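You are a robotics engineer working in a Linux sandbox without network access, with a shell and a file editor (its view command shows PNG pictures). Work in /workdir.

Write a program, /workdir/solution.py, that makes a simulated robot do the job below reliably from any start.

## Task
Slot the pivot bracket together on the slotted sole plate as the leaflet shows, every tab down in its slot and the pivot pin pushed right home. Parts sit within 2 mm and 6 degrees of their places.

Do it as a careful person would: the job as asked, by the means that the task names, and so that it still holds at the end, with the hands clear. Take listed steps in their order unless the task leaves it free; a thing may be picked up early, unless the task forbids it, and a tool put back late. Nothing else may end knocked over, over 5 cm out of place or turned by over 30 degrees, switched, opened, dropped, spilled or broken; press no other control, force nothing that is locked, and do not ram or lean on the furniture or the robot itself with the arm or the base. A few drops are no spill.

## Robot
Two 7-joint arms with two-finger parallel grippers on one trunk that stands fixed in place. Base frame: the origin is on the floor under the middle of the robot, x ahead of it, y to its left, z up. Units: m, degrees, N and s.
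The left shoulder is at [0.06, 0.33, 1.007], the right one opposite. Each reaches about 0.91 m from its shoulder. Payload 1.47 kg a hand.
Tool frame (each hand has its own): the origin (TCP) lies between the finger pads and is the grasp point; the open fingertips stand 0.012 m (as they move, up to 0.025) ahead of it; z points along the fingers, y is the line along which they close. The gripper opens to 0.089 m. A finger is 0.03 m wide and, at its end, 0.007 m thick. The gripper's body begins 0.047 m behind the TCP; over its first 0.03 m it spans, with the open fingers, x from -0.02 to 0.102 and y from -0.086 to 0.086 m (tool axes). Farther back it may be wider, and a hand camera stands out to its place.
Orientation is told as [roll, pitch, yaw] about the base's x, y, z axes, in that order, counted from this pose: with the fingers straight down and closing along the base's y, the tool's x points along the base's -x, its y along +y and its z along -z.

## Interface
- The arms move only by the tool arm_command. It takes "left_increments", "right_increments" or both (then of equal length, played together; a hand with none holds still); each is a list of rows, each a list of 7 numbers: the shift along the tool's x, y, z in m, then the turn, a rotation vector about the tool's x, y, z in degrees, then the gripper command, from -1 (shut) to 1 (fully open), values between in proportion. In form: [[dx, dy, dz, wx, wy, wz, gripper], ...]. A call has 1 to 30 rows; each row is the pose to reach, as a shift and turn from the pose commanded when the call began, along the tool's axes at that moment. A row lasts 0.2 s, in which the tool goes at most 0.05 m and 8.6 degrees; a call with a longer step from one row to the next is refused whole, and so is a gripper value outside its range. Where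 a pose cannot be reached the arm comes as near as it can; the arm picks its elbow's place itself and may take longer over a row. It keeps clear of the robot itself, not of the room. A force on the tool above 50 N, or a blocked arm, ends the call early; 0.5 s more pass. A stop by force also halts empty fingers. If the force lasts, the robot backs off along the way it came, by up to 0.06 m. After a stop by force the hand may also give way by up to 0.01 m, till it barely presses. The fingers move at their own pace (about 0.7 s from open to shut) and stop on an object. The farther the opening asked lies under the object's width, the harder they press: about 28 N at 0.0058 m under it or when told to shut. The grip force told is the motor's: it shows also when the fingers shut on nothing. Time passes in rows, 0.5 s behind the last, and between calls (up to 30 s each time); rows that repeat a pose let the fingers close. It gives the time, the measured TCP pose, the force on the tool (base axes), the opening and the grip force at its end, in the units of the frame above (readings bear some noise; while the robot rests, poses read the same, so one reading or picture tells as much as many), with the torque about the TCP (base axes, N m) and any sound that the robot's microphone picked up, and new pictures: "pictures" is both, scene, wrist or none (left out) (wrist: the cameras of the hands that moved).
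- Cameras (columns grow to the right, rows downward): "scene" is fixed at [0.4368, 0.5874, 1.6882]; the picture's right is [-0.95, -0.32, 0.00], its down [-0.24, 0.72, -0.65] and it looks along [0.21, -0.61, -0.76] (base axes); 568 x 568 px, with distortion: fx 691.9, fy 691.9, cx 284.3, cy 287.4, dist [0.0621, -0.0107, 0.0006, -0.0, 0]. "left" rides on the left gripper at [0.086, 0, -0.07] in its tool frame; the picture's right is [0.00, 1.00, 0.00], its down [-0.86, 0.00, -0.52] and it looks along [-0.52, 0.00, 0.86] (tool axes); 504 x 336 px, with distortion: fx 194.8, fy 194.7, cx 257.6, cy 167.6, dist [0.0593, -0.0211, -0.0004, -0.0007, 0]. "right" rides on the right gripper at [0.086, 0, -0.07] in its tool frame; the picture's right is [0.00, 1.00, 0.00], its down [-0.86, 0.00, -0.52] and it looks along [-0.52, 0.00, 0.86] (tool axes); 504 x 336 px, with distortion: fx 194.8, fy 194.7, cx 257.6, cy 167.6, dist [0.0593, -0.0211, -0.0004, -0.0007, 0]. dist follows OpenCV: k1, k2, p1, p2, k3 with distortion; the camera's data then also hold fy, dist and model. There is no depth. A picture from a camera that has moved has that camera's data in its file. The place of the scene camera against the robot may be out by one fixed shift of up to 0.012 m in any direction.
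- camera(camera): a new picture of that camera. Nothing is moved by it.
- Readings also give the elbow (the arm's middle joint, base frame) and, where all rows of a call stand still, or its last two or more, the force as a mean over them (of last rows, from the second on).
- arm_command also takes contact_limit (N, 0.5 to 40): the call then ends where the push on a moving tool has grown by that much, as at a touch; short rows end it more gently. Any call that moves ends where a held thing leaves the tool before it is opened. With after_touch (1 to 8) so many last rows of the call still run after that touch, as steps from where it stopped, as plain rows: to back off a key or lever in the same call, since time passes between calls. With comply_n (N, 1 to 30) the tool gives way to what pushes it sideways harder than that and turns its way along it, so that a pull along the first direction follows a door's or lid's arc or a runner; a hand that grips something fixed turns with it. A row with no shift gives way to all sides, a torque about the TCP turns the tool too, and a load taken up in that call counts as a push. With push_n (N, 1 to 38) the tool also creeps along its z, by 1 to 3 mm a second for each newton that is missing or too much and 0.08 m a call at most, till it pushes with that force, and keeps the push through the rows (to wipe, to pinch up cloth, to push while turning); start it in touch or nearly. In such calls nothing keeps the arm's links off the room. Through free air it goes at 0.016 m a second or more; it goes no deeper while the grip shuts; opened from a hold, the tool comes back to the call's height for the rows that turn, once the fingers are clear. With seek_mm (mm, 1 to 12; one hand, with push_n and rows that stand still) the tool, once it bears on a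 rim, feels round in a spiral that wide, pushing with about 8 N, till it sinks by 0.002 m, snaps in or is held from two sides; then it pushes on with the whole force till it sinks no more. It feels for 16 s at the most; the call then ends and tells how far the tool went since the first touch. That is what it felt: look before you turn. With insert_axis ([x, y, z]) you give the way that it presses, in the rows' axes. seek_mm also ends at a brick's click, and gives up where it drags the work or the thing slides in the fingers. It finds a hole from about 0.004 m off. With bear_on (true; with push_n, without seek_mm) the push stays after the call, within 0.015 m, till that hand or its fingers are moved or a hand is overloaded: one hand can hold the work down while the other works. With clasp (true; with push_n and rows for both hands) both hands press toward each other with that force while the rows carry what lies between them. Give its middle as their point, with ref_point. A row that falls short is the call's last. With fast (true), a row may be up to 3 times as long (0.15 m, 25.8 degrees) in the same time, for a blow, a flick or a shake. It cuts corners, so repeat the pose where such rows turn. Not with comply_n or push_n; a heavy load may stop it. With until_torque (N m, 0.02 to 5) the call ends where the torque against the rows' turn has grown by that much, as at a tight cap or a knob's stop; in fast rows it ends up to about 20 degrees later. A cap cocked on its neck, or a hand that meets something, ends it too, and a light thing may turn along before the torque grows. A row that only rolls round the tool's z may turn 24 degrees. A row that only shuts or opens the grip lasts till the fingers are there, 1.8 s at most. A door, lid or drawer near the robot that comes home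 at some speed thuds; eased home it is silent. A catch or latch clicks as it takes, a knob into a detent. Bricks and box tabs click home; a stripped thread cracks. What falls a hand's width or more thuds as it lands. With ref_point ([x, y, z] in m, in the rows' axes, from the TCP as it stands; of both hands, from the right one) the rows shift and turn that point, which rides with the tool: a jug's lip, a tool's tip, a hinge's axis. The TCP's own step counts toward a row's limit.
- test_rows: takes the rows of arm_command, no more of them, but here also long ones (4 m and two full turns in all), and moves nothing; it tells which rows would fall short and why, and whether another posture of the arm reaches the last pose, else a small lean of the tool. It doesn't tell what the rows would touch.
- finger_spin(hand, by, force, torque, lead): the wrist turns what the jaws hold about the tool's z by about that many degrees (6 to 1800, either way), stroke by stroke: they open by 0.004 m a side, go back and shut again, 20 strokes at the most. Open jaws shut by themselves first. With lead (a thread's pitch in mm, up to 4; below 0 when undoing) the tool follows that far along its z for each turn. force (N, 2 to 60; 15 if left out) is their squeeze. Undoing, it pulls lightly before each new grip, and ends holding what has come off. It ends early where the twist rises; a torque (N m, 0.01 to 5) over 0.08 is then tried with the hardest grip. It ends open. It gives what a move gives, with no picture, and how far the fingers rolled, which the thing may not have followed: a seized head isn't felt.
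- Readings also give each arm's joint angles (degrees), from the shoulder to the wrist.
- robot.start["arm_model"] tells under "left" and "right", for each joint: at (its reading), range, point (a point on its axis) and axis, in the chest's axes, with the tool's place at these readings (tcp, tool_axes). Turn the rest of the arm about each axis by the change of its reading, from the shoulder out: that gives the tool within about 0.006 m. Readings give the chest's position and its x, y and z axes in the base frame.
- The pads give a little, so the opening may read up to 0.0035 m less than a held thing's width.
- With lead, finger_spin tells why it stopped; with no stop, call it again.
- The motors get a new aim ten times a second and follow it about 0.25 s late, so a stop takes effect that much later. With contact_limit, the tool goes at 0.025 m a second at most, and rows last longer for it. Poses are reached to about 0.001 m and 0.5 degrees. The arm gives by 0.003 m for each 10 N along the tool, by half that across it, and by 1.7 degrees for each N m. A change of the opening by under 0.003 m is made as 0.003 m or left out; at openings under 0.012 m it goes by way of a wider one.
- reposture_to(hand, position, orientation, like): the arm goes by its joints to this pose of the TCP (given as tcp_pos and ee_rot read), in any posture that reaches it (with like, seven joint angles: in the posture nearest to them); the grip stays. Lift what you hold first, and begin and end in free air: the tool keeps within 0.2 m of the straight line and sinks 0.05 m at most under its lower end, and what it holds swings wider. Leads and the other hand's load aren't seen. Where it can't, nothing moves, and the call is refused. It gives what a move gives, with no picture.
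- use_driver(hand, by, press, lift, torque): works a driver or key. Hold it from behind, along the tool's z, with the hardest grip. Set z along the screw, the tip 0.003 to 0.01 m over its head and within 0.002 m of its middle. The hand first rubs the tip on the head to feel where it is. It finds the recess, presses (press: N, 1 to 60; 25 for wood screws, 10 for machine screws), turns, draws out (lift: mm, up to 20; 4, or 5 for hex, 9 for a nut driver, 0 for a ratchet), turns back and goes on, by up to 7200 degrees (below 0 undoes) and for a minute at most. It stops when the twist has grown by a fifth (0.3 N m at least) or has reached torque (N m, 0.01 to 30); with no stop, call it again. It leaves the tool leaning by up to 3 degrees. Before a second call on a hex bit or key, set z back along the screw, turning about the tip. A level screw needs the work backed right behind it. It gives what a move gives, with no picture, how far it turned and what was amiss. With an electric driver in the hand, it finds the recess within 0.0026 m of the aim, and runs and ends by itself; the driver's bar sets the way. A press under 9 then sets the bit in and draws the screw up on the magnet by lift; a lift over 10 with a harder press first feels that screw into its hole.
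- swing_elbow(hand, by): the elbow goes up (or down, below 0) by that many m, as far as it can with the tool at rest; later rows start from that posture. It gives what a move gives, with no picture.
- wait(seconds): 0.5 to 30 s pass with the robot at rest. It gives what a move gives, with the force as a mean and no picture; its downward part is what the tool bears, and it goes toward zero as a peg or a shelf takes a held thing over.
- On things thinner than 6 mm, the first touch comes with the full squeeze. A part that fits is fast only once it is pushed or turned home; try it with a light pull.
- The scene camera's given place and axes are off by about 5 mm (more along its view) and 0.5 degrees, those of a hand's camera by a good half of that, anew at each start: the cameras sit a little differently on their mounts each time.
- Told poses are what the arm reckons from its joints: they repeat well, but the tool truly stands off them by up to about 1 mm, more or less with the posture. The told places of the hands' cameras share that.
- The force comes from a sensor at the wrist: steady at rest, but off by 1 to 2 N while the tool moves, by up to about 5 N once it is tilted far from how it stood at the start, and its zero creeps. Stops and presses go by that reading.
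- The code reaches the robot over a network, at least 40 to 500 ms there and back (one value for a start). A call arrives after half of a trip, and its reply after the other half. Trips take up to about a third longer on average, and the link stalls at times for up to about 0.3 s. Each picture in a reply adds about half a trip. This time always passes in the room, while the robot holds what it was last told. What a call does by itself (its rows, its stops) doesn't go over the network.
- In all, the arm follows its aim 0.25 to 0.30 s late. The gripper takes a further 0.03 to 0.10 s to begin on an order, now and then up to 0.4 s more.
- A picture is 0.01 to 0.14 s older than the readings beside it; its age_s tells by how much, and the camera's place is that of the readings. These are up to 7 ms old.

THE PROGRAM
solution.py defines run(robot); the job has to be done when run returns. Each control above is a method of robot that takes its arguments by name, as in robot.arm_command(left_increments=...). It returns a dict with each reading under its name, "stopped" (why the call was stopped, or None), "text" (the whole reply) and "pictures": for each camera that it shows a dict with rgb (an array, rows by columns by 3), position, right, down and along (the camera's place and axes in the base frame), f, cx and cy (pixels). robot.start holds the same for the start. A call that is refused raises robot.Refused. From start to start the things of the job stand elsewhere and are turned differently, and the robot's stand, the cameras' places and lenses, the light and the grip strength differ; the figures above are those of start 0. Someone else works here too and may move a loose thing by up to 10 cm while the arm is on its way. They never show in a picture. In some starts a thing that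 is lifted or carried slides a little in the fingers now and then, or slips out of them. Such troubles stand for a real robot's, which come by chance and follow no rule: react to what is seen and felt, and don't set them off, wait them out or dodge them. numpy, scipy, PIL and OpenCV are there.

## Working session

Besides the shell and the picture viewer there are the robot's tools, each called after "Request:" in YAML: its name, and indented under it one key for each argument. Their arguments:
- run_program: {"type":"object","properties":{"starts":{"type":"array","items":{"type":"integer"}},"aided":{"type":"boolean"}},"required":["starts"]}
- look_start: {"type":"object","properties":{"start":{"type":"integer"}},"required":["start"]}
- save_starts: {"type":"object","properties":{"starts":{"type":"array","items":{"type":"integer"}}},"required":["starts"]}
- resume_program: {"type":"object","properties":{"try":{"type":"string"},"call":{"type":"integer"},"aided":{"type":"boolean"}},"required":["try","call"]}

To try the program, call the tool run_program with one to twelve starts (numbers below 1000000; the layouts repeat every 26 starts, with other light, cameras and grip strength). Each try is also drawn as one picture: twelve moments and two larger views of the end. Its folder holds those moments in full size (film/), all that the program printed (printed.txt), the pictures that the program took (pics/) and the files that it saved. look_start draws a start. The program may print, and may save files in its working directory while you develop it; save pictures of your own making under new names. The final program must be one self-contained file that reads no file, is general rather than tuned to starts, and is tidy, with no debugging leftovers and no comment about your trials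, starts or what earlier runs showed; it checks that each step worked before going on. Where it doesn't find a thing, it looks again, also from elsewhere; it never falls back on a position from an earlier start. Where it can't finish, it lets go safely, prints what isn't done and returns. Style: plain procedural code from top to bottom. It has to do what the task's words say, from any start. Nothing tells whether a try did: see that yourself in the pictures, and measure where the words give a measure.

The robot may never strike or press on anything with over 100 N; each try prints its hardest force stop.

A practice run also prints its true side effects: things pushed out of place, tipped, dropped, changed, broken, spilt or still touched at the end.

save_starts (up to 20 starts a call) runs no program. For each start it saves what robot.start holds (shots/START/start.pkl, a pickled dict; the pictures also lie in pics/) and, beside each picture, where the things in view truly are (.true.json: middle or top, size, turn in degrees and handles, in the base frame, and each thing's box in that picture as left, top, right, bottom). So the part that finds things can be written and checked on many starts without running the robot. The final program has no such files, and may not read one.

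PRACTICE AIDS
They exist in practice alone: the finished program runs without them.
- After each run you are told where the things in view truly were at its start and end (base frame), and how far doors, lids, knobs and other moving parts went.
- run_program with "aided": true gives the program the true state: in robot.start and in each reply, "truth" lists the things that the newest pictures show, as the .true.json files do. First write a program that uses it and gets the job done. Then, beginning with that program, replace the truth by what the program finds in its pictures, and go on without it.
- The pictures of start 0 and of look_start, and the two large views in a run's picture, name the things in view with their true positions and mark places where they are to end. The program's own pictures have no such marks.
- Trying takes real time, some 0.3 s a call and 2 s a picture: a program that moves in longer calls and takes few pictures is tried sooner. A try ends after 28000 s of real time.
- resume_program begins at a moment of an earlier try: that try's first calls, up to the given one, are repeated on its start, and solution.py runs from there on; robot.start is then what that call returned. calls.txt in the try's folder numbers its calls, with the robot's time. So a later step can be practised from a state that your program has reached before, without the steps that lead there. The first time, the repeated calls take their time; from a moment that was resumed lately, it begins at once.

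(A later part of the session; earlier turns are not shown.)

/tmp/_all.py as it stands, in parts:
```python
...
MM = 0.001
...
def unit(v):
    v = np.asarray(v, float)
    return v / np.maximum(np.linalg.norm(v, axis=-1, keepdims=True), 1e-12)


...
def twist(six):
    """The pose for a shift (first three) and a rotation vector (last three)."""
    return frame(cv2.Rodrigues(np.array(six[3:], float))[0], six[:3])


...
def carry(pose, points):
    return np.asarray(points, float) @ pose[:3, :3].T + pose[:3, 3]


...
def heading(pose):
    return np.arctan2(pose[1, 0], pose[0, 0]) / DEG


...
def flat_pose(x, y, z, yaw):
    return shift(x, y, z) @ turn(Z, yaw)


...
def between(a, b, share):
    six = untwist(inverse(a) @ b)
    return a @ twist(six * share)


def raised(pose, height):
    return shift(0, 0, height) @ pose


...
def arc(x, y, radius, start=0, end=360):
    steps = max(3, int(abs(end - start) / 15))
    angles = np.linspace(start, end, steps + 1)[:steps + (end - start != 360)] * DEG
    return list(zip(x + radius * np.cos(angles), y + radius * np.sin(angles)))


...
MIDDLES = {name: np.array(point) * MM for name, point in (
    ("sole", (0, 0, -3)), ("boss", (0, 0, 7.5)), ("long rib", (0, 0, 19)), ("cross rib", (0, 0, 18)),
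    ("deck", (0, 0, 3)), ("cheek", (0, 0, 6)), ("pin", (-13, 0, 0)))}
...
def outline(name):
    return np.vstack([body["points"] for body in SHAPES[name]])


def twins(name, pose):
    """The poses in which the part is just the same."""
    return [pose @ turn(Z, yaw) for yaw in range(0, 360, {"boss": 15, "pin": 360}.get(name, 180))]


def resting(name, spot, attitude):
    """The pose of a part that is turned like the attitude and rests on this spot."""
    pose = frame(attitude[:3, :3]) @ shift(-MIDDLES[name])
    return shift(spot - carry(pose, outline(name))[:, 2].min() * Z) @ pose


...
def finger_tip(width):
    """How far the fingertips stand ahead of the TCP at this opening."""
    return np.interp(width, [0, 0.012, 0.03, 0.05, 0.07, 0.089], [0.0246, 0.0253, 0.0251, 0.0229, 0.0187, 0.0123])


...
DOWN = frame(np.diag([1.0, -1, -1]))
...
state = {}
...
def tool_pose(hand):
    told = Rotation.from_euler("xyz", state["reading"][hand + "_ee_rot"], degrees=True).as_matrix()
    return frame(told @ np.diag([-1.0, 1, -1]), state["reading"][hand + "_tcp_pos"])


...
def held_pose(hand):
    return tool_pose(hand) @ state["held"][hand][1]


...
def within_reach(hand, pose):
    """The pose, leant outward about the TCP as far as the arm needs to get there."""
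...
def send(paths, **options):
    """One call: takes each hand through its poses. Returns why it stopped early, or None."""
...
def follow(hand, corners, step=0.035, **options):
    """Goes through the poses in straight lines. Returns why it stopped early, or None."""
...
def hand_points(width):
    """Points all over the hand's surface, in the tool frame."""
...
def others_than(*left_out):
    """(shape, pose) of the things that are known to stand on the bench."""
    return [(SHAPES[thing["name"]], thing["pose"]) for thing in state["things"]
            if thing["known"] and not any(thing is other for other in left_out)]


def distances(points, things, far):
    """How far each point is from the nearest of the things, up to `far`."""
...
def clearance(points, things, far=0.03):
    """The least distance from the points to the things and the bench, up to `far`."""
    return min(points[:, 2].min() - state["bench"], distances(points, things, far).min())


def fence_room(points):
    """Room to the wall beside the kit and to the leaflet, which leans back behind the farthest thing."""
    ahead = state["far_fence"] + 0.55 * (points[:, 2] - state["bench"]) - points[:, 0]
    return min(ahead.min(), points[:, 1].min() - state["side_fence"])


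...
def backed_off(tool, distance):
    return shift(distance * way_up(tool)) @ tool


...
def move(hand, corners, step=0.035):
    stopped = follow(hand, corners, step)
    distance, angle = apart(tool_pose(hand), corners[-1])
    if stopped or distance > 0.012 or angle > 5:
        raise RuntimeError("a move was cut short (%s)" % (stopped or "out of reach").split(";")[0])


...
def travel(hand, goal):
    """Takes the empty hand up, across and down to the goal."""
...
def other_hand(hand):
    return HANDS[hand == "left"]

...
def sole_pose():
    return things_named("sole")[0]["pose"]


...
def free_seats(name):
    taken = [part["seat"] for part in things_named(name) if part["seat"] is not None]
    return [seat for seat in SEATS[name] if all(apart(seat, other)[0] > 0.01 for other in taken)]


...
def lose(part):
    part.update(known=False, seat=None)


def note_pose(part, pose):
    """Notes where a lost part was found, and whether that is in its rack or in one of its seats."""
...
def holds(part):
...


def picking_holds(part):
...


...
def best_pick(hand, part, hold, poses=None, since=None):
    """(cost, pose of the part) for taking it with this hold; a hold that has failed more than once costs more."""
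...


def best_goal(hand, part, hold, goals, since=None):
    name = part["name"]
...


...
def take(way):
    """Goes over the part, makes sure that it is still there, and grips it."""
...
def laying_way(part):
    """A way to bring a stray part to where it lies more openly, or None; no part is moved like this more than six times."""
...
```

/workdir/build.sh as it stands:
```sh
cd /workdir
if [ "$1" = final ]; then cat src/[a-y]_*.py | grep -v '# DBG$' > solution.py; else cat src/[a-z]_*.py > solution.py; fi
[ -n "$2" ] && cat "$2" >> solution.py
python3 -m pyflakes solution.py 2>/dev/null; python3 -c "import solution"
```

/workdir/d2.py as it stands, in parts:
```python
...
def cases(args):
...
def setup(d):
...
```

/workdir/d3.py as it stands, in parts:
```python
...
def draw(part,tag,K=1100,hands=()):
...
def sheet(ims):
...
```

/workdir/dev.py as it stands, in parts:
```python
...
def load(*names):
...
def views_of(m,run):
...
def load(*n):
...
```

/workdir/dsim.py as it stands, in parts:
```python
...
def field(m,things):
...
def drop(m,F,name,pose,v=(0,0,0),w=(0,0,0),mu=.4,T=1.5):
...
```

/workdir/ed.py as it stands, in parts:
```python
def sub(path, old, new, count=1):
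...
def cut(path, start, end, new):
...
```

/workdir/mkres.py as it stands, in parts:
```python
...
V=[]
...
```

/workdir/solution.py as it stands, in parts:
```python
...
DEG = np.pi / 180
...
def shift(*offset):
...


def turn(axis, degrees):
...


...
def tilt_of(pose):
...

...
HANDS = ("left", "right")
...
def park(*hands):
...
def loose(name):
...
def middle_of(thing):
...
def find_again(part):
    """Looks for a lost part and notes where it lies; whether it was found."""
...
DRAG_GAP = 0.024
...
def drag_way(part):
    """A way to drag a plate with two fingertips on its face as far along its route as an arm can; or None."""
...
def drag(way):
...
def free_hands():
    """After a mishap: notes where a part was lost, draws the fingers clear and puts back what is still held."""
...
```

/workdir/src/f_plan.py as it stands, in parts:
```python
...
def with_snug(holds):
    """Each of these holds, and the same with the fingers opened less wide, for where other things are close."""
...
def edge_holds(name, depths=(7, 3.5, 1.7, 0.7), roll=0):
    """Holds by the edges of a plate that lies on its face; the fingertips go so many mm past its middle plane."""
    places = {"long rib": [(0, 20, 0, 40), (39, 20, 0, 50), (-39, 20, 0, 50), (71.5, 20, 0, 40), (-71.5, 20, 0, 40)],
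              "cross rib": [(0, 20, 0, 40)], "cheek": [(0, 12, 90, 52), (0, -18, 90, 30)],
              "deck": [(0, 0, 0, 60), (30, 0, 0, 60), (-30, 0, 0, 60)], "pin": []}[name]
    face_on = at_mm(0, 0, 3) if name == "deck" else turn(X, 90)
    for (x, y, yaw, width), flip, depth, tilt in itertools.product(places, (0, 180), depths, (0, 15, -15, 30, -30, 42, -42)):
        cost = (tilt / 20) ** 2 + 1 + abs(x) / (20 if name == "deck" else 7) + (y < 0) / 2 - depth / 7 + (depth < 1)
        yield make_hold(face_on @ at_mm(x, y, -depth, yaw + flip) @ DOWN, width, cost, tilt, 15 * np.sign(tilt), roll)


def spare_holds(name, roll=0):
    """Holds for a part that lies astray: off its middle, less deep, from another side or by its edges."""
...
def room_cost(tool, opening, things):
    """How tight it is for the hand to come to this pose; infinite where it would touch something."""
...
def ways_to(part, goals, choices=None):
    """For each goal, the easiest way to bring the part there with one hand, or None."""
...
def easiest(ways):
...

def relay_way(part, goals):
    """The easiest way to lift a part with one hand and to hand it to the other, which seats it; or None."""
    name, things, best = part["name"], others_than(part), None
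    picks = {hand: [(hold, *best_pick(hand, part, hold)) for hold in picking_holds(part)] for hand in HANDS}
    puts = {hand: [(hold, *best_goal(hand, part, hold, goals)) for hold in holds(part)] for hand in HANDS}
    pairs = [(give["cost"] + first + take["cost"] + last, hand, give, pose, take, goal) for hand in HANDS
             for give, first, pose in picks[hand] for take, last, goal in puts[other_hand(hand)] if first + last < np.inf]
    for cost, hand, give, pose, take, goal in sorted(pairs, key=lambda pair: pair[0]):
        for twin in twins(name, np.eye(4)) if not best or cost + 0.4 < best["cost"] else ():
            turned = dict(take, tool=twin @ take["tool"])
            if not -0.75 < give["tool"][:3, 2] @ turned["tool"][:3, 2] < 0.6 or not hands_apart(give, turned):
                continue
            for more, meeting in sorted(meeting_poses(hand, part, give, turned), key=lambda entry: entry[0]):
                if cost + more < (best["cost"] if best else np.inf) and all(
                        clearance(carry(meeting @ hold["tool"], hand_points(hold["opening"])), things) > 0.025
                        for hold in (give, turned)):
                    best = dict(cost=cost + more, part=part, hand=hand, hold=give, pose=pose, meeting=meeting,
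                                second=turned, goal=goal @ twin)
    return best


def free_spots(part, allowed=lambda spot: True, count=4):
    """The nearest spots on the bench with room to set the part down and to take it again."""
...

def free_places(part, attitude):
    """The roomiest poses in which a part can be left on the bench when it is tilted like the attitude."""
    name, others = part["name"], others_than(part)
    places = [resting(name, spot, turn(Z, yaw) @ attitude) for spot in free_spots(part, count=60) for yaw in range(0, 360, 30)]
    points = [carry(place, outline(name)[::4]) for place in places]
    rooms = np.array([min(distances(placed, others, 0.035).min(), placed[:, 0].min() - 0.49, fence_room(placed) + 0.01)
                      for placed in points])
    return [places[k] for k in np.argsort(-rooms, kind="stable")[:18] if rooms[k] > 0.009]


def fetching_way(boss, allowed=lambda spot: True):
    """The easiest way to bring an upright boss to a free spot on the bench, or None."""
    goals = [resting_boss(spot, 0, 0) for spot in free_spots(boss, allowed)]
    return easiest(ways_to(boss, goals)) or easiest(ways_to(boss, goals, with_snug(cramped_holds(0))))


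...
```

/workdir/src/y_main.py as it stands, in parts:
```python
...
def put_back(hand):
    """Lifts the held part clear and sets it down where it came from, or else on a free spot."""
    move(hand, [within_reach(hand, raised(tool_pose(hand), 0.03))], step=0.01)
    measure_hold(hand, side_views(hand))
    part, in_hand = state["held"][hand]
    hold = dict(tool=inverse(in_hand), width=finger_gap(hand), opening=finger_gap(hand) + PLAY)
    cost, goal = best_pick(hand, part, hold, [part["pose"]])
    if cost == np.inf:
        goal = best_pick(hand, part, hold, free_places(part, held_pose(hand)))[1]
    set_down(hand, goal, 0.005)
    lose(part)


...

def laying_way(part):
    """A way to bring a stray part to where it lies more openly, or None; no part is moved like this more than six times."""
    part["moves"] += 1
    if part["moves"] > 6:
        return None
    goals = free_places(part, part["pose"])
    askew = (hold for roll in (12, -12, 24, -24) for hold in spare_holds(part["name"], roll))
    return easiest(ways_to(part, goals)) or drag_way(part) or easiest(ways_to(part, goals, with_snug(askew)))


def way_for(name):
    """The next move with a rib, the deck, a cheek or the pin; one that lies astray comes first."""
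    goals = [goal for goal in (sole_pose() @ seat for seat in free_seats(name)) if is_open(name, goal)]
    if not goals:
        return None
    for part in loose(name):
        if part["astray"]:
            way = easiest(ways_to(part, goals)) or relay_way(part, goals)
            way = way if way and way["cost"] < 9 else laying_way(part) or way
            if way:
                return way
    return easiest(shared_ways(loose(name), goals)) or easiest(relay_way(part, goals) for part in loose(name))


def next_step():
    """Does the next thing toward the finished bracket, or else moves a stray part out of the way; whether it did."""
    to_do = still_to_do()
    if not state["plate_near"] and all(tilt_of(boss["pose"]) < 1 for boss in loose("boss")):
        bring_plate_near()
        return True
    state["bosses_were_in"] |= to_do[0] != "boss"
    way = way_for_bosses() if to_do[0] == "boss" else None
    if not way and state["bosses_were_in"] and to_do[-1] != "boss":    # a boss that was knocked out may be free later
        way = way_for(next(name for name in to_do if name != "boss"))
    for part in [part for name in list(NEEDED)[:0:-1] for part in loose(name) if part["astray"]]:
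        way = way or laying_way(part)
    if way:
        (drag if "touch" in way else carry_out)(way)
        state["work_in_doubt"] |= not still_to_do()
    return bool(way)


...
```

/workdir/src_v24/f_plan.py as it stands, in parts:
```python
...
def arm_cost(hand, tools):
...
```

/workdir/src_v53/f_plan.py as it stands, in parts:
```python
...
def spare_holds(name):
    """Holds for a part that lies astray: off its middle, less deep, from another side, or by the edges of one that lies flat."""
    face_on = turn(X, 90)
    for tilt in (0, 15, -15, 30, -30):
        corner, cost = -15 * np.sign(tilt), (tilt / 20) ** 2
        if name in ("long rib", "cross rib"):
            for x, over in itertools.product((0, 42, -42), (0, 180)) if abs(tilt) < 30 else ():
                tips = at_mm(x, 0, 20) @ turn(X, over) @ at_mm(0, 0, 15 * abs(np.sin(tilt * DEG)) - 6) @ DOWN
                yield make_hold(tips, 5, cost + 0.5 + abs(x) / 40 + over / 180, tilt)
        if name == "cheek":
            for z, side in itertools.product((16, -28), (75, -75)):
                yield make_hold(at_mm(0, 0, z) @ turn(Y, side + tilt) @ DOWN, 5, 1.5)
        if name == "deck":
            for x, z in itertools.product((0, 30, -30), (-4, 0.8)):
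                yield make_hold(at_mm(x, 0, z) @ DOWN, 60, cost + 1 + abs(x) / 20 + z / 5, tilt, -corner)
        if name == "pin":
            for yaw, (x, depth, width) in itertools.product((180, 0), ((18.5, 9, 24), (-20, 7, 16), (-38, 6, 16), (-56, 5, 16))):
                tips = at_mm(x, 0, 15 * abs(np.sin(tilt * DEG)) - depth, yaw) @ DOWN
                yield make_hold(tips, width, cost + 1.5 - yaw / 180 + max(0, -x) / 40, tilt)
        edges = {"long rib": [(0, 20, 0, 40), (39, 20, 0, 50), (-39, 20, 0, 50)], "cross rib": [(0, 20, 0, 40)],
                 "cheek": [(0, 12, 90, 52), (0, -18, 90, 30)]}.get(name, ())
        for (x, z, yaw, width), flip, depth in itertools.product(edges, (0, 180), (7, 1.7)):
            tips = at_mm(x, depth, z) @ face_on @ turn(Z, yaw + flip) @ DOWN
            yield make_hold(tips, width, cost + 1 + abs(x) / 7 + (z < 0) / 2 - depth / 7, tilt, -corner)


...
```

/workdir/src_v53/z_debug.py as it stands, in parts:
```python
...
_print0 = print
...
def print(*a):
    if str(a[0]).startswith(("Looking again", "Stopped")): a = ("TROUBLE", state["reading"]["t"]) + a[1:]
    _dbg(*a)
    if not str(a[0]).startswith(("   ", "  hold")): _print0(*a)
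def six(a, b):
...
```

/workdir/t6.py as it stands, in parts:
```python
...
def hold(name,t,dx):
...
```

```bash
cd /workdir && cat > cont.py <<'E'
def run2():
    global drag_route, DRAG_GAP
    park(*HANDS)
    s0 = send
    def send2(paths, **o):
        if "push_n" in o:
            o["push_n"] = N[0]; h = list(paths)[0]; paths = {h: paths[h][:1] * 3 + paths[h] + paths[h][-1:] * 2}
        return s0(paths, **o)
    globals()["send"] = send2
    N = [20]; w0 = globals()["easiest"]
    part = loose("long rib")[0]
    yaw_of = lambda p: np.arctan2(p[1, 0], p[0, 0]) / DEG
    for n, lean, gap, dx, dy, yaw in ((20, 15, .024, 0.03, 0, 0), (20, 40, .024, -0.03, 0, 0), (20, 40, .024, 0, -0.03, 0), (20, 40, .024, 0, 0.03, 0), (20, 15, .075, 0, 0, -30), (20, 40, .075, 0, 0, 30), (12, 28, .024, 0.025, 0, 0)):
        a = part["pose"]; c = middle_of(part); N[0] = n; DRAG_GAP = gap
        drag_route = lambda part: [shift(c + s * np.array([dx, dy, 0])) @ turn(Z, yaw * s) @ shift(-c) @ a for s in np.linspace(0, 1, 4)]
        globals()["easiest"] = lambda ways: w0(w for w in ways if abs(180 - tilt_of(w["touch"][0]) - lean) < 2 and (gap < .03 or abs(w["touch"][0][:3, 1] @ a[:3, 0]) > .99))
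        way = drag_way(part)
        if not way: _print0("no way", n, lean, gap); continue
        try: drag(way)
        except RuntimeError as e: _print0("ERR", e); free_hands()
        find_again(part)
        _print0(n, lean, gap, "asked", dx, dy, yaw, len(way["touch"]), "got", np.round(middle_of(part) - c, 3), round((yaw_of(part["pose"]) - yaw_of(a) + 90) % 180 - 90))
    park(*HANDS)
E
python3 - <<'E'
from dev import *
m=load(*"abcdefghy"); V=views_of(m,'054_start203'); print(len(V),V[-1]['t'])
E
python3 mkres.py 054_start203 -1 cont.py; sed -i 's/("   ", "  hold")/("  ",)/' src/z_debug.py solution.py; tail -4 runs/054_start203/calls.txt
export OMP_NUM_THREADS=1 OPENBLAS_NUM_THREADS=1; sed -i 's/^if __name__==.__main__.:$/if __name__=="__main__":\n  import os; exec(os.environ.get("X",""))/' d2.py
F=$(grep -h FAIL v/A0.txt | cut -d' ' -f1); (python3 d2.py C0 $F > v/e0.txt 2>&1 &) ; (X="m.DRAG_STEPS=m.DRAG_STEPS[:8]" python3 d2.py C1 $F > v/e1.txt 2>&1 &)
```

```text
44 586.2
260 586.3 s camera
261 597.6 s arm_command
262 599.0 s arm_command
263 599.9 s arm_command
264 602.8 s reposture_to
```

```bash
cd /workdir && sed -i 's/^    part = loose("long rib")\[0\]$/    part = loose("long rib")[0]; find_again(part)/' cont.py && python3 mkres.py 054_start203 -1 cont.py && grep -c 'find_again(part)$' solution.py
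```

```text
260 586.3 s camera
2
```

Request:
resume_program:
  try: "054_start203"
  call: 264

```text
start 203: the program ran to its end; ended at 1080 s after 179 calls; force stops 0; side effects: none; picture: runs/055_start203/film.png
truly, at the start (base frame, m): slotted sole plate middle [0.654, -0.064, 0.743], turned 10.0 degrees; long rib middle [0.71, 0.195, 0.771], turned -90.0 degrees; sloped cross rib middle [0.61, 0.195, 0.769], turned -90.0 degrees; round-topped cheek plate middle [0.765, -0.247, 0.799], turned -90.0 degrees; long rib middle [0.76, 0.195, 0.771], turned -90.0 degrees; sloped cross rib middle [0.66, 0.195, 0.769], turned -90.0 degrees; round-topped cheek plate middle [0.765, -0.333, 0.799], turned -90.0 degrees; narrow deck plate middle [0.67, -0.29, 0.765], turned -90.0 degrees; threaded weld boss middle [0.839, -0.216, 0.75], turned 10.0 degrees; threaded weld boss middle [0.697, 0.083, 0.75], turned -176.0 degrees; threaded weld boss middle [0.832, -0.074, 0.75], turned 35.0 degrees; threaded weld boss middle [0.604, 0.077, 0.75], turned -3.0 degrees; pivot pin middle [0.584, -0.29, 0.764], turned 0.0 degrees; orange star knob middle [0.57, 0.585, 0.754], turned 0.0 degrees; blue stop pin middle [0.587, 0.516, 0.768], turned -90.0 degrees; red spacer block middle [0.575, 0.684, 0.75], turned -90.0 degrees
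truly, at the end (base frame, m): slotted sole plate middle [0.637, -0.036, 0.743], turned 10.0 degrees; long rib middle [0.566, 0.14, 0.742], turned -72.0 degrees; sloped cross rib middle [0.61, 0.195, 0.769], turned -90.0 degrees; round-topped cheek plate middle [0.765, -0.247, 0.799], turned -90.0 degrees; long rib middle [0.76, 0.195, 0.771], turned -90.0 degrees; sloped cross rib middle [0.66, 0.195, 0.769], turned -90.0 degrees; round-topped cheek plate middle [0.717, -0.149, 0.742], turned -2.0 degrees; narrow deck plate middle [0.668, -0.29, 0.765], turned -87.0 degrees; threaded weld boss middle [0.839, -0.216, 0.75], turned 10.0 degrees; threaded weld boss middle [0.697, 0.083, 0.75], turned -176.0 degrees; threaded weld boss middle [0.832, -0.074, 0.75], turned 35.0 degrees; threaded weld boss middle [0.621, 0.079, 0.75], turned -34.0 degrees; pivot pin middle [0.584, -0.29, 0.764], turned 0.0 degrees; blue stop pin middle [0.587, 0.404, 0.768], turned -90.0 degrees; blue stop pin middle [0.587, 0.46, 0.768], turned -90.0 degrees; blue stop pin middle [0.643, 0.404, 0.768], turned -90.0 degrees
20 15 0.024 asked 0.03 0 0 4 got [ 0.016 -0.001  0.   ] -1
ERR a move was cut short (out of reach)
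20 40 0.024 asked -0.03 0 0 4 got [-0.025 -0.005 -0.   ] -3
ERR a move was cut short (out of reach)
20 40 0.024 asked 0 -0.03 0 4 got [ 0.003 -0.029 -0.   ] -1
ERR a move was cut short (out of reach)
20 40 0.024 asked 0 0.03 0 4 got [0.002 0.03  0.   ] -1
ERR a move was cut short (stopped in row 3 (left hand): the held thing left the tool)
20 15 0.075 asked 0 0 -30 3 got [-0.001  0.     0.   ] -1
ERR a move was cut short (out of reach)
20 40 0.075 asked 0 0 30 4 got [ 0.004  0.003 -0.   ] 6
12 28 0.024 asked 0.025 0 0 4 got [ 0.017  0.002 -0.   ] -3
```

```bash
cd /workdir && grep -B1 -A1 "push_n" runs/055_start203/log.txt | grep -v "look #\|>>\|^--" | cut -c1-215 | sed 's/ q7.*pred[^{]*/ /' | head -50
```

```text
       653.7 l n13 [0.571 0.137 0.773] e[-2.4 -5.4  0.2] a0.4 F[-11.4, -0.9, 20.2] T[-0.07, 0.27, 0.12] w24.4 {'push_n': 20} 
       655.0 l n3 [0.568 0.132 0.813] e[  2.1   4.8 -10.7] a0.3 F[0.6, 1.3, -0.6] T[-0.18, 0.1, 0.03] w23.5 
       713.7 l n13 [0.53  0.136 0.773] e[ 7.  -1.  -0.5] a1.5 F[2.3, 1.6, 20.9] T[0.09, -0.11, 0.04] w24.1 {'push_n': 20} 
       714.9 l n3 [0.536 0.135 0.813] e[ -5.7   1.3 -12.4] a1.8 F[-0.6, -0.7, 1.5] T[0.0, 0.04, 0.03] w23.5 
       779.0 r n13 [0.54  0.099 0.774] e[ 4.1  7.3 -0.4] a1.3 F[1.0, 3.9, 19.5] T[0.21, -0.02, -0.06] w24.9 {'push_n': 20} 
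       780.3 r n3 [0.543 0.106 0.814] e[ -4.   -6.2 -16.1] a1.6 F[-0.1, -0.6, 0.3] T[0.07, -0.02, -0.02] w24.1 
       843.7 r n13 [0.543 0.13  0.774] e[ 3.2  0.4 -0.2] a0.7 F[-2.3, -5.8, 21.1] T[0.0, 0.22, 0.06] w24.4 {'push_n': 20} 
       845.1 r n3 [0.546 0.131 0.814] e[ -3.5  -0.4 -15.8] a0.6 F[0.1, -0.6, 0.4] T[0.06, 0.01, 0.03] w23.5 
       904.8 l n11 [0.554 0.134 0.765] e[ 6.2 -3.9 -3.1] a1.0 F[-0.8, -0.3, 20.9] T[-0.04, 0.22, 0.05] w76.0 {'push_n': 20} 
       905.9 l n3 [0.56  0.13  0.802] e[ -5.1   3.9 -17.9] a0.7 F[0.0, 0.2, 0.6] T[-0.02, 0.02, 0.0] w75.1 
       966.5 l n13 [0.542 0.135 0.768] e[ 2.4 -6.2 -1.4] a1.9 F[-3.5, -2.6, 20.7] T[-0.65, -0.26, -0.23] w73.7 {'push_n': 20} 
       967.8 l n3 [0.544 0.129 0.806] e[ -1.3   5.9 -11.4] a2.0 F[0.1, 2.0, -0.7] T[-0.26, 0.04, 0.12] w75.1 
      1032.1 l n13 [0.57  0.137 0.774] e[-1.4 -2.4 -0.5] a0.3 F[-7.3, 1.6, 12.7] T[-0.15, 0.31, 0.1] w24.4 {'push_n': 12} 
      1033.4 l n3 [0.569 0.134 0.814] e[ 0.5  2.8 -5.6] a0.4 F[0.4, 1.6, -0.6] T[-0.23, 0.08, 0.08] w23.5 
```

```bash
cd /workdir && while pgrep -f d2.py >/dev/null; do sleep 10; done; cat v/e0.txt v/e1.txt; for f in C0 C1; do awk '{n[$2]++; if($3=="FAIL")f[$2]++} END{for(k in n)printf "%s %d/%d  ", k,f[k]+0,n[k]; print ""}' v/$f.txt; done; grep FAIL v/C0.txt
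```

```text
Still running in the background as job /tmp/bash_jobs.1000/4a6253e17d66 (pid 17008).
```

```bash
cat /tmp/bash_jobs.1000/4a6253e17d66/stdout
```

```text
cross_rib 6/25  cheek 10/41  long_rib 5/34  deck 0/4  pin 1/2  
cross_rib 8/25  cheek 10/41  long_rib 5/34  deck 0/4  pin 1/2  
0:5 long_rib FAIL 0.678 -0.014 0.758 63  12s
0:7 cross_rib FAIL 0.661 0.099 0.760 82 cr:1.2 7s
0:21 pin FAIL 0.614 -0.282 0.751 60  5s
2:5 long_rib FAIL 0.645 0.058 0.748 90  28s
2:8 cross_rib FAIL 0.515 0.054 0.747 85 cr:1.2 14s
4:10 cross_rib FAIL 0.701 -0.041 0.747 95 >:5.5 >:3.2 >:3.3 >:3.4 >:3.5 >:3.6 34s
8:5 long_rib FAIL 0.689 -0.090 0.748 90  25s
8:15 cheek FAIL 0.821 -0.285 0.759 109 >:4.3 >:1.6 >:1.6 >:1.6 >:1.6 >:1.6 ch:3.2 64s
8:16 cheek FAIL 0.649 -0.208 0.742 90 >:1.7 >:1.6 >:1.6 >:1.6 >:1.6 >:1.6 ch:3.2 75s
8:17 cheek FAIL 0.704 -0.202 0.746 94 >:2.7 >:1.6 >:1.6 >:1.6 >:1.6 >:1.6 ch:3.2 69s
8:19 cheek FAIL 0.700 -0.217 0.746 87 >:1.7 >:1.6 >:1.6 >:1.6 >:1.6 >:1.6 53s
8:20 cheek FAIL 0.690 -0.206 0.746 93 >:2.4 >:1.6 >:1.6 >:1.6 >:1.6 >:1.6 64s
10:8 cross_rib FAIL 0.740 -0.145 0.757 90 D:0.6 >:6.1 >:2.7 >:2.7 >:2.7 >:2.3 cr:3.2 48s
10:15 cheek FAIL 0.709 -0.346 0.768 94 >:1.3 >:1.7 >:1.7 >:1.6 >:1.6 >:1.6 ch:3.3 78s
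10:16 cheek FAIL 0.819 -0.315 0.742 90 D:0.7 >:6.0 >:1.8 >:1.6 >:1.6 >:1.6 ch:3.3 54s
10:18 cheek FAIL 0.829 -0.337 0.757 106 >:5.9 >:1.7 >:1.6 >:1.6 >:1.6 >:1.6 51s
10:19 cheek FAIL 0.753 -0.300 0.764 68 >:2.5 >:1.7 >:1.6 >:1.6 >:1.6 >:1.6 53s
12:3 long_rib FAIL 0.760 0.196 0.764 0  4s
14:19 cheek FAIL 0.714 -0.302 0.742 90  14s
16:7 cross_rib FAIL 0.645 0.095 0.758 99 cr:0.9 15s
22:11 cross_rib FAIL 0.700 -0.071 0.768 91 >:4.6 >:6.4 >:9.6 >:6.5 >:6.7 >:8.4 27s
24:3 long_rib FAIL 0.760 0.194 0.764 0  5s
```

```bash
cd /workdir && export OMP_NUM_THREADS=1 OPENBLAS_NUM_THREADS=1; cat > q.py <<'E'
from d3 import *
ims=[]
for tag,d in cases("8:19 10:19 4:10 22:11".split()):
    part=setup(d); name=part['name']; S=m.state
    ims.append(draw(part,tag,500))
    w=m.laying_way(part); e=drop(m,field(m,m.others_than(part)),name,m.raised(w['goal'],.0005)); m.lose(part); m.note_pose(part,e); ims.append(draw(part,tag,500))
    goals=[m.sole_pose()@s for s in m.free_seats(name)]
    print(tag,'sole',m.sole_pose()[:2,3],round(m.heading(m.sole_pose())),'part',m.middle_of(part))
    for h in m.HANDS:
        picks=sorted(round(m.best_pick(h,part,hold)[0]+hold['cost'],1) for hold in m.picking_holds(part))
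        puts=[(round(float(m.best_goal(h,part,hold,goals)[0]+hold['cost']),1),hold['tool'][:3,2].round(1).tolist()) for hold in m.holds(part)]
        print('  ',h,'picks',np.array(picks[:4]),'puts',[p for p in sorted(puts) if p[0]<99][:6])
for tag,d in cases("0:5 0:7 2:5 2:8 8:5 14:19 16:7".split()): ims.append(draw(setup(d),tag))
sheet(ims)
E
python3 q.py
```

```text
8:19 sole [ 0.69 -0.1 ] 159 part [ 0.61 -0.22  0.74]
   left picks [inf inf inf inf] puts []
   right picks [1.2 1.8 2.1 2.1] puts [(0.1, [0.0, 0.0, -1.0]), (0.1, [0.1, 0.0, -1.0]), (0.2, [0.2, 0.0, -1.0]), (0.4, [0.3, 0.0, -1.0]), (0.7, [0.3, 0.0, -0.9]), (1.1, [0.4, 0.0, -0.9])]
10:19 sole [ 0.67 -0.14] -51 part [ 0.59 -0.26  0.74]
   left picks [inf inf inf inf] puts []
   right picks [1.3 1.9 1.9 2.2] puts [(0.0, [0.0, 0.0, -1.0]), (0.1, [0.1, 0.0, -1.0]), (0.2, [0.2, 0.0, -1.0]), (0.4, [0.3, 0.0, -1.0]), (0.7, [0.3, 0.0, -0.9]), (1.2, [0.4, 0.0, -0.9])]
4:10 sole [ 0.62 -0.09] 88 part [ 0.75 -0.17  0.74]
   left picks [inf inf inf inf] puts []
   right picks [2.3 2.7 3.1 3.2] puts [(0.1, [0.0, 0.0, -1.0]), (0.5, [0.1, 0.0, -1.0]), (0.6, [0.0, 0.0, -1.0]), (1.1, [0.2, 0.0, -1.0]), (2.2, [0.0, 0.0, -1.0]), (2.2, [0.0, 0.0, -1.0])]
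22:11 sole [ 0.64 -0.05] -101 part [ 0.75 -0.1   0.75]
   left picks [inf inf inf inf] puts [(1.1, [0.2, 0.0, -1.0]), (1.4, [0.1, 0.0, -1.0])]
   right picks [1.8 2.7 2.8 3.6] puts [(0.2, [0.0, 0.0, -1.0]), (0.5, [0.1, 0.0, -1.0]), (0.7, [0.0, 0.0, -1.0]), (1.1, [0.2, 0.0, -1.0]), (2.3, [0.0, 0.0, -1.0]), (2.3, [0.0, 0.0, -1.0])]
```

View /workdir/v/a.png

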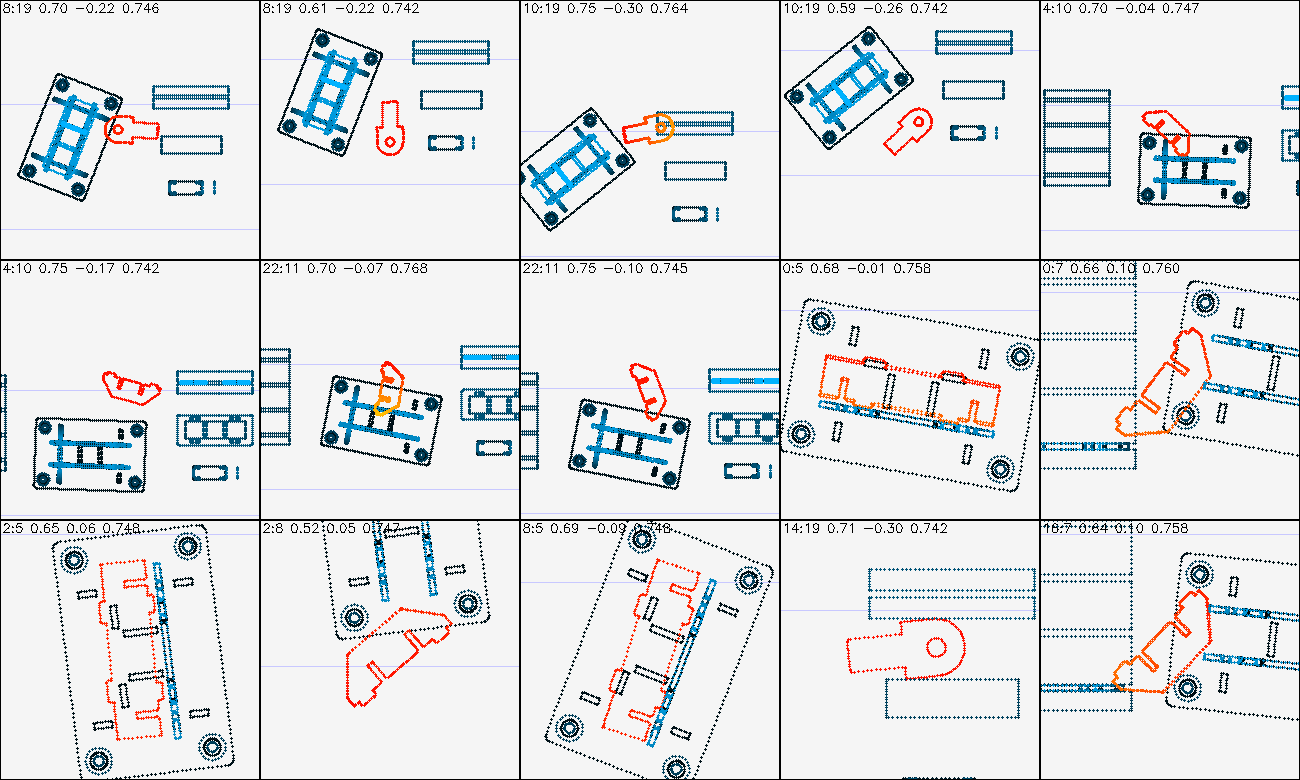

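```bash
cd /workdir && python3 - <<'E'
from ed import sub, cut
sub("f_plan.py", '''(-39, 20, 0, 50), (71.5, 20, 0, 40), (-71.5, 20, 0, 40)],
              "cross rib": [(0, 20, 0, 40)], "cheek": [(0, 12, 90, 52), (0, -18, 90, 30)],
''', '''(-39, 20, 0, 50)],
              "cross rib": [(0, 20, 0, 40), (18, 20, 0, 40), (-18, 20, 0, 40)], "cheek": [(0, 12, 90, 52), (0, -18, 90, 30)],
''')
cut("f_plan.py", "def relay_way(part, goals):", "    puts = {hand", '''def relay_way(part, goals, picks=None):
    """The easiest way to lift a part with one hand and to hand it to the other, which seats it; or None."""
    name, things, best = part["name"], others_than(part), None
    picks = picks or {hand: [(hold, *best_pick(hand, part, hold)) for hold in picking_holds(part)] for hand in HANDS}
''')
sub("f_plan.py", "    puts = {hand: [(hold, *best_goal(hand, part, hold, goals)) for hold in holds(part)] for hand in HANDS}\n    pairs = [(give[\"cost\"] + first + take[\"cost\"] + last, hand, give, pose, take, goal) for hand in HANDS\n             for give, first, pose in picks[hand] for take, last, goal in puts[other_hand(hand)] if",
 "    puts = {hand: [(hold, *best_goal(other_hand(hand), part, hold, goals)) for hold in holds(part)] for hand in picks}\n    pairs = [(give[\"cost\"] + first + take[\"cost\"] + last, hand, give, pose, take, goal) for hand in picks\n             for give, first, pose in picks[hand] for take, last, goal in puts[hand] if")
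cut("f_plan.py", "def free_places(part, attitude):", "def fetching_way", '''def free_places(part, attitude):
    """Poses in which a part can be left on the bench when it is tilted like the attitude, the roomiest first."""
    name, others = part["name"], others_than(part)
    places = [resting(name, spot, turn(Z, yaw) @ attitude) for spot in free_spots(part, count=150) for yaw in range(0, 360, 30)]
    points = [carry(place, outline(name)[::4]) for place in places]
    rooms = np.array([min(distances(placed, others, 0.035).min(), placed[:, 0].min() - 0.49, fence_room(placed) + 0.01)
                      for placed in points])
    return [places[k] for k in np.argsort(-rooms, kind="stable") if rooms[k] > 0.009]


''')
sub("y_main.py", "free_places(part, held_pose(hand)))[1]", "free_places(part, held_pose(hand))[:40])[1]")
cut("y_main.py", "def laying_way(part):", "def way_for(name)", "")
E
cat > src/h_stray.py <<'E'


# ---------------------------------------------------------------- moving a part that has fallen badly

DRAG_STEPS = [(a, b, 0) for a in (-1, 0, 1) for b in (-1, 0, 1) if a or b] + [(0, 0, 1), (0, 0, -1)]
FLOORS = np.array([52, 28, 22, 20, 6, 0]) * MM    # heights of the seated deck, the racks, the sole plate and the bench


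def upper_face(name, pose):
    """The direction, in a plate's own frame, in which its upper face looks."""
    across = Z if name == "deck" else Y
    return across * np.copysign(1, pose[2, :3] @ across)


def lying_flat(name, pose, things):
    """The pose of a plate that has sunk flat onto what is under its middle."""
    middle, face = carry(pose, MIDDLES[name]), pose[:3, :3] @ upper_face(name, pose)
    floors = state["bench"] + FLOORS
    probes = np.array([(*point, floor - MM) for floor in floors for point in arc(*middle[:2], 0.009)[::3]])
    bears = (distances(probes, things, MM).reshape(len(floors), -1) < MM / 2).mean(1) > 0.6
    floor = max(floors[bears & (floors < middle[2])], default=state["bench"])
    attitude = twist(np.r_[0, 0, 0, unit(np.cross(face, Z)) * np.arccos(min(1, face[2]))]) @ pose
    return resting(name, np.r_[middle[:2], floor], attitude)


def is_handy(part, pose, hands=HANDS, most=3.5):
    """Whether one of these hands can take a plate that lies flat like this, with room to spare and a hold of at most this cost."""
    return any(best_pick(hand, part, dict(hold, opening=hold["opening"] + 0.008), twins(part["name"], pose))[0] < 3
               for hold in edge_holds(part["name"], [1.2]) if hold["cost"] < most for hand in hands)


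def drag_route(part):
    """The shortest way, as poses, over which a plate slides to where it is handy; or None."""
    name, start, things = part["name"], part["pose"], others_than(part)
    rim = outline(name)[(outline(name) - MIDDLES[name]) @ upper_face(name, start) > 0.002]
    rooms = np.clip(distances(carry(start, rim), things, 0.004) - 0.0005, 0.0001, 0.003)
    nearest, farthest = min(0.48, carry(start, rim)[:, 0].min() - MM), max(0.78, middle_of(part)[0] + MM)

    def fits(pose, rooms):
        points = carry(pose, rim)
        return (points[:, 0].min() > nearest and points[:, 0].mean() < farthest and fence_room(points) > -0.06
                and np.all(distances(points, things, 0.004) > rooms))

    queue, seen = [(0, (0, 0, 0), [start])], {(0, 0, 0)}
    while queue and len(seen) < 5000:
        length, cell, route = heapq.heappop(queue)
        flat = lying_flat(name, route[-1], things)
        if length and fits(flat, 0.003):
            route = route[:-1] + [flat]
            if is_handy(part, flat, most=3 + length / 2):
                return route
        middle = carry(route[-1], MIDDLES[name])
        for step in DRAG_STEPS:
            there = tuple(np.add(cell, step))
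            if there not in seen:
                seen.add(there)
                pose = shift(middle + 0.012 * np.r_[step[:2], 0]) @ turn(Z, 12 * step[2]) @ shift(-middle) @ route[-1]
                if fits(pose, rooms):
                    heapq.heappush(queue, (length + np.linalg.norm(step) + abs(step[2]), there, route + [pose]))
    return None


def drag_way(part):
    """A way to drag a plate with the fingertips on its face, as far along its route as an arm can; or None."""
    name, things = part["name"], others_than(part)
    route = name != "pin" and part["pose"][2, :3] @ upper_face(name, part["pose"]) > 0.5 and drag_route(part)
    if not route:
        return None
    route, lengthwise, ways = route[:13], Z if name == "cheek" else X, []
    for gap, off in ((0.024, 0), (0, 0), (0, 0.028), (0, -0.028)):
        points = hand_points(gap)
        places = [flat_pose(*carry(pose, MIDDLES[name] + off * lengthwise) + 0.003 * Z,
                            np.arctan2(*(pose[1::-1, :3] @ lengthwise)) / DEG) for pose in route]
        for hand, yaw, lean in itertools.product(HANDS, range(0, 360, 15), (15, 28, 40, 52)):
            corner = turn(Z, yaw) @ DOWN @ turn(Y, lean) @ shift(0.015, 0, -finger_tip(gap))
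            tools = list(itertools.takewhile(
                lambda tool: arm_cost(hand, [tool, raised(tool, 0.03)]) < np.inf and fence_room(carry(tool, points)) > 0
                and clearance(carry(raised(tool, 0.002), points), things, 0.004) > 0.003, (place @ corner for place in places)))
            if len(tools) > 1 and room_cost(raised(tools[0], 0.002), gap, things) < np.inf:
                cost = max(arm_cost(hand, [tool]) for tool in tools) + (lean / 40) ** 2 + 3 * (len(route) - len(tools))
                ways.append(dict(cost=cost, part=part, hand=hand, gap=gap, tools=tools, goal=route[len(tools) - 1]))
        if ways and easiest(ways)["cost"] < 4:
            break
    return easiest(ways)


def drag(way):
    """Presses the fingertips on a plate and slides it; where it has ended is then to be looked up."""
    part, hand, tools = way["part"], way["hand"], way["tools"]
    print("   == drag", part["name"], hand, len(tools), way["gap"], np.round(middle_of(part), 3), "lean", round(180 - tilt_of(tools[0])), "cost %.1f" % way["cost"], "to", np.round(carry(way["goal"], MIDDLES[part["name"]]), 3), six(part["pose"], way["goal"]))  # DBG
    park(*HANDS)
    state["opening"][hand] = way["gap"]
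    travel(hand, within_reach(hand, backed_off(tools[0], 0.04)))
    lose(part)
    if not follow(hand, [raised(tools[0], -0.008)], contact_limit=4):
        raise RuntimeError("the fingertips missed the " + part["name"])
    first, poses = tool_pose(hand), [between(a, b, share) for a, b in zip(tools, tools[1:]) for share in (0.5, 1)]
    send({hand: [raised(pose, first[2, 3] - pose[2, 3]) for pose in [first] * 3 + poses + poses[-1:] * 2]},
         push_n=12, insert_axis=(-Z @ first[:3, :3]).tolist())
    part["pose"], state["work_in_doubt"] = way["goal"], True
    follow(hand, [raised(tool_pose(hand), 0.015)])
    move(hand, [within_reach(hand, raised(tool_pose(hand), 0.03))], step=0.015)


def next_hands(part):
    """The hands from which a plate that lies flat can get to its seat: the deck directly, the others by a hand-over."""
    name = part["name"]
    goals = [sole_pose() @ seat for seat in free_seats(name)]
    usual = [hold for hold in edge_holds(name, [1.2]) if hold["cost"] < 3.5]
    if name == "deck":
        return [hand for hand in HANDS if any(best_goal(hand, part, hold, goals)[0] < np.inf for hold in usual)]
    return [hand for hand in HANDS if relay_way(part, goals, {hand: [(hold, 0, part["pose"]) for hold in usual]})]


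def laying_way(part):
    """A way to bring a stray part to where it lies better, or None; no part is moved like this more than six times."""
    part["moves"] += 1
    if part["moves"] > 6:
        return None
    name, things, places = part["name"], others_than(part), free_places(part, part["pose"])
    hands = next_hands(part) if name != "pin" else ()
    handy = list(itertools.islice((place for place in places if is_handy(part, lying_flat(name, place, things), hands)), 60)) if hands else []
    askew = with_snug(hold for roll in (12, -12, 24, -24) for hold in spare_holds(name, roll))
    return (easiest(ways_to(part, handy)) or easiest(ways_to(part, places[:18])) or drag_way(part)
            or easiest(ways_to(part, handy[:18] + places[:18], askew)))
E
sed -i 's/"touch" in way/"tools" in way/' src/y_main.py; sed -i "s/'touch'/'tools'/g" d2.py
export OMP_NUM_THREADS=1 OPENBLAS_NUM_THREADS=1; sh build.sh; F=$(grep -h FAIL v/C0.txt | cut -d' ' -f1 | grep -v "12:3\|24:3"); python3 d2.py B0 $(echo $F | cut -d' ' -f1-10) & python3 d2.py B1 $(echo $F | cut -d' ' -f11-25); wait; cat v/B0.txt v/B1.txt
```

```text
0:5 long_rib FAIL 0.678 -0.014 0.758 63  15s
0:7 cross_rib FAIL 0.661 0.099 0.760 82 cr:1.2 23s
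0:21 pin FAIL 0.614 -0.282 0.751 60  5s
2:5 long_rib FAIL 0.645 0.058 0.748 90  25s
2:8 cross_rib OK 0.515 0.054 0.747 85 R:8.4 4s
4:10 cross_rib OK 0.701 -0.041 0.747 95 >:4.0 R:8.9 11s
8:5 long_rib FAIL 0.689 -0.090 0.748 90  20s
8:15 cheek OK 0.821 -0.285 0.759 109 >:4.8 R:2.9 15s
8:16 cheek OK 0.649 -0.208 0.742 90 >:2.3 R:2.3 16s
8:17 cheek OK 0.704 -0.202 0.746 94 >:3.0 R:2.7 18s
8:19 cheek OK 0.700 -0.217 0.746 87 >:2.3 R:2.2 22s
8:20 cheek OK 0.690 -0.206 0.746 93 >:2.8 R:2.3 20s
10:8 cross_rib OK 0.740 -0.145 0.757 90 D:0.5 >:9.1 R:5.0 27s
10:15 cheek OK 0.709 -0.346 0.768 94 >:1.9 R:2.6 17s
10:16 cheek OK 0.819 -0.315 0.742 90 D:0.9 >:10.2 R:5.1 19s
10:18 cheek OK 0.829 -0.337 0.757 106 >:6.3 R:3.6 14s
10:19 cheek OK 0.753 -0.300 0.764 68 >:2.9 R:2.1 20s
14:19 cheek OK 0.714 -0.302 0.742 90 D:0.2 R:3.1 14s
16:7 cross_rib FAIL 0.645 0.095 0.758 99 cr:0.9 41s
22:11 cross_rib OK 0.700 -0.071 0.768 91 >:4.6 >:2.7 R:4.9 33s
```

```bash
cd /workdir && ls && wc -l src/* && cat build.sh
```

```text
build.sh
cont.py
d1.py
d2.py
d3.py
dev.py
drop.py
dsim.py
e1.py
e2.py
e3.py
e4.py
e5.py
ed.py
endpic.py
mkres.py
pics
q.py
q2.py
res.py
runs
s0.py
s1.py
shots
snip.py
solution.py
src
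src_v24
src_v35
src_v37
src_v41
src_v48
src_v49
src_v52
src_v53
start0
t1.py
t10.py
t11.py
t12.py
t13.py
t14.py
t15.py
t16.py
t17.py
t2.py
t3.py
t4.py
t5.py
t6.py
t7.py
t8.py
t9.py
v
xlib.py
    90 src/a_geom.py
   148 src/b_shapes.py
   321 src/c_see.py
   436 src/d_move.py
   237 src/e_find.py
   158 src/e_search.py
   289 src/f_plan.py
   281 src/g_handle.py
   114 src/h_plate.py
   125 src/h_stray.py
   152 src/y_main.py
    56 src/z_debug.py
  2407 total
cd /workdir
if [ "$1" = final ]; then cat src/[a-y]_*.py | grep -v '# DBG$' > solution.py; else cat src/[a-z]_*.py > solution.py; fi
[ -n "$2" ] && cat "$2" >> solution.py
python3 -m pyflakes solution.py 2>/dev/null; python3 -c "import solution"
```

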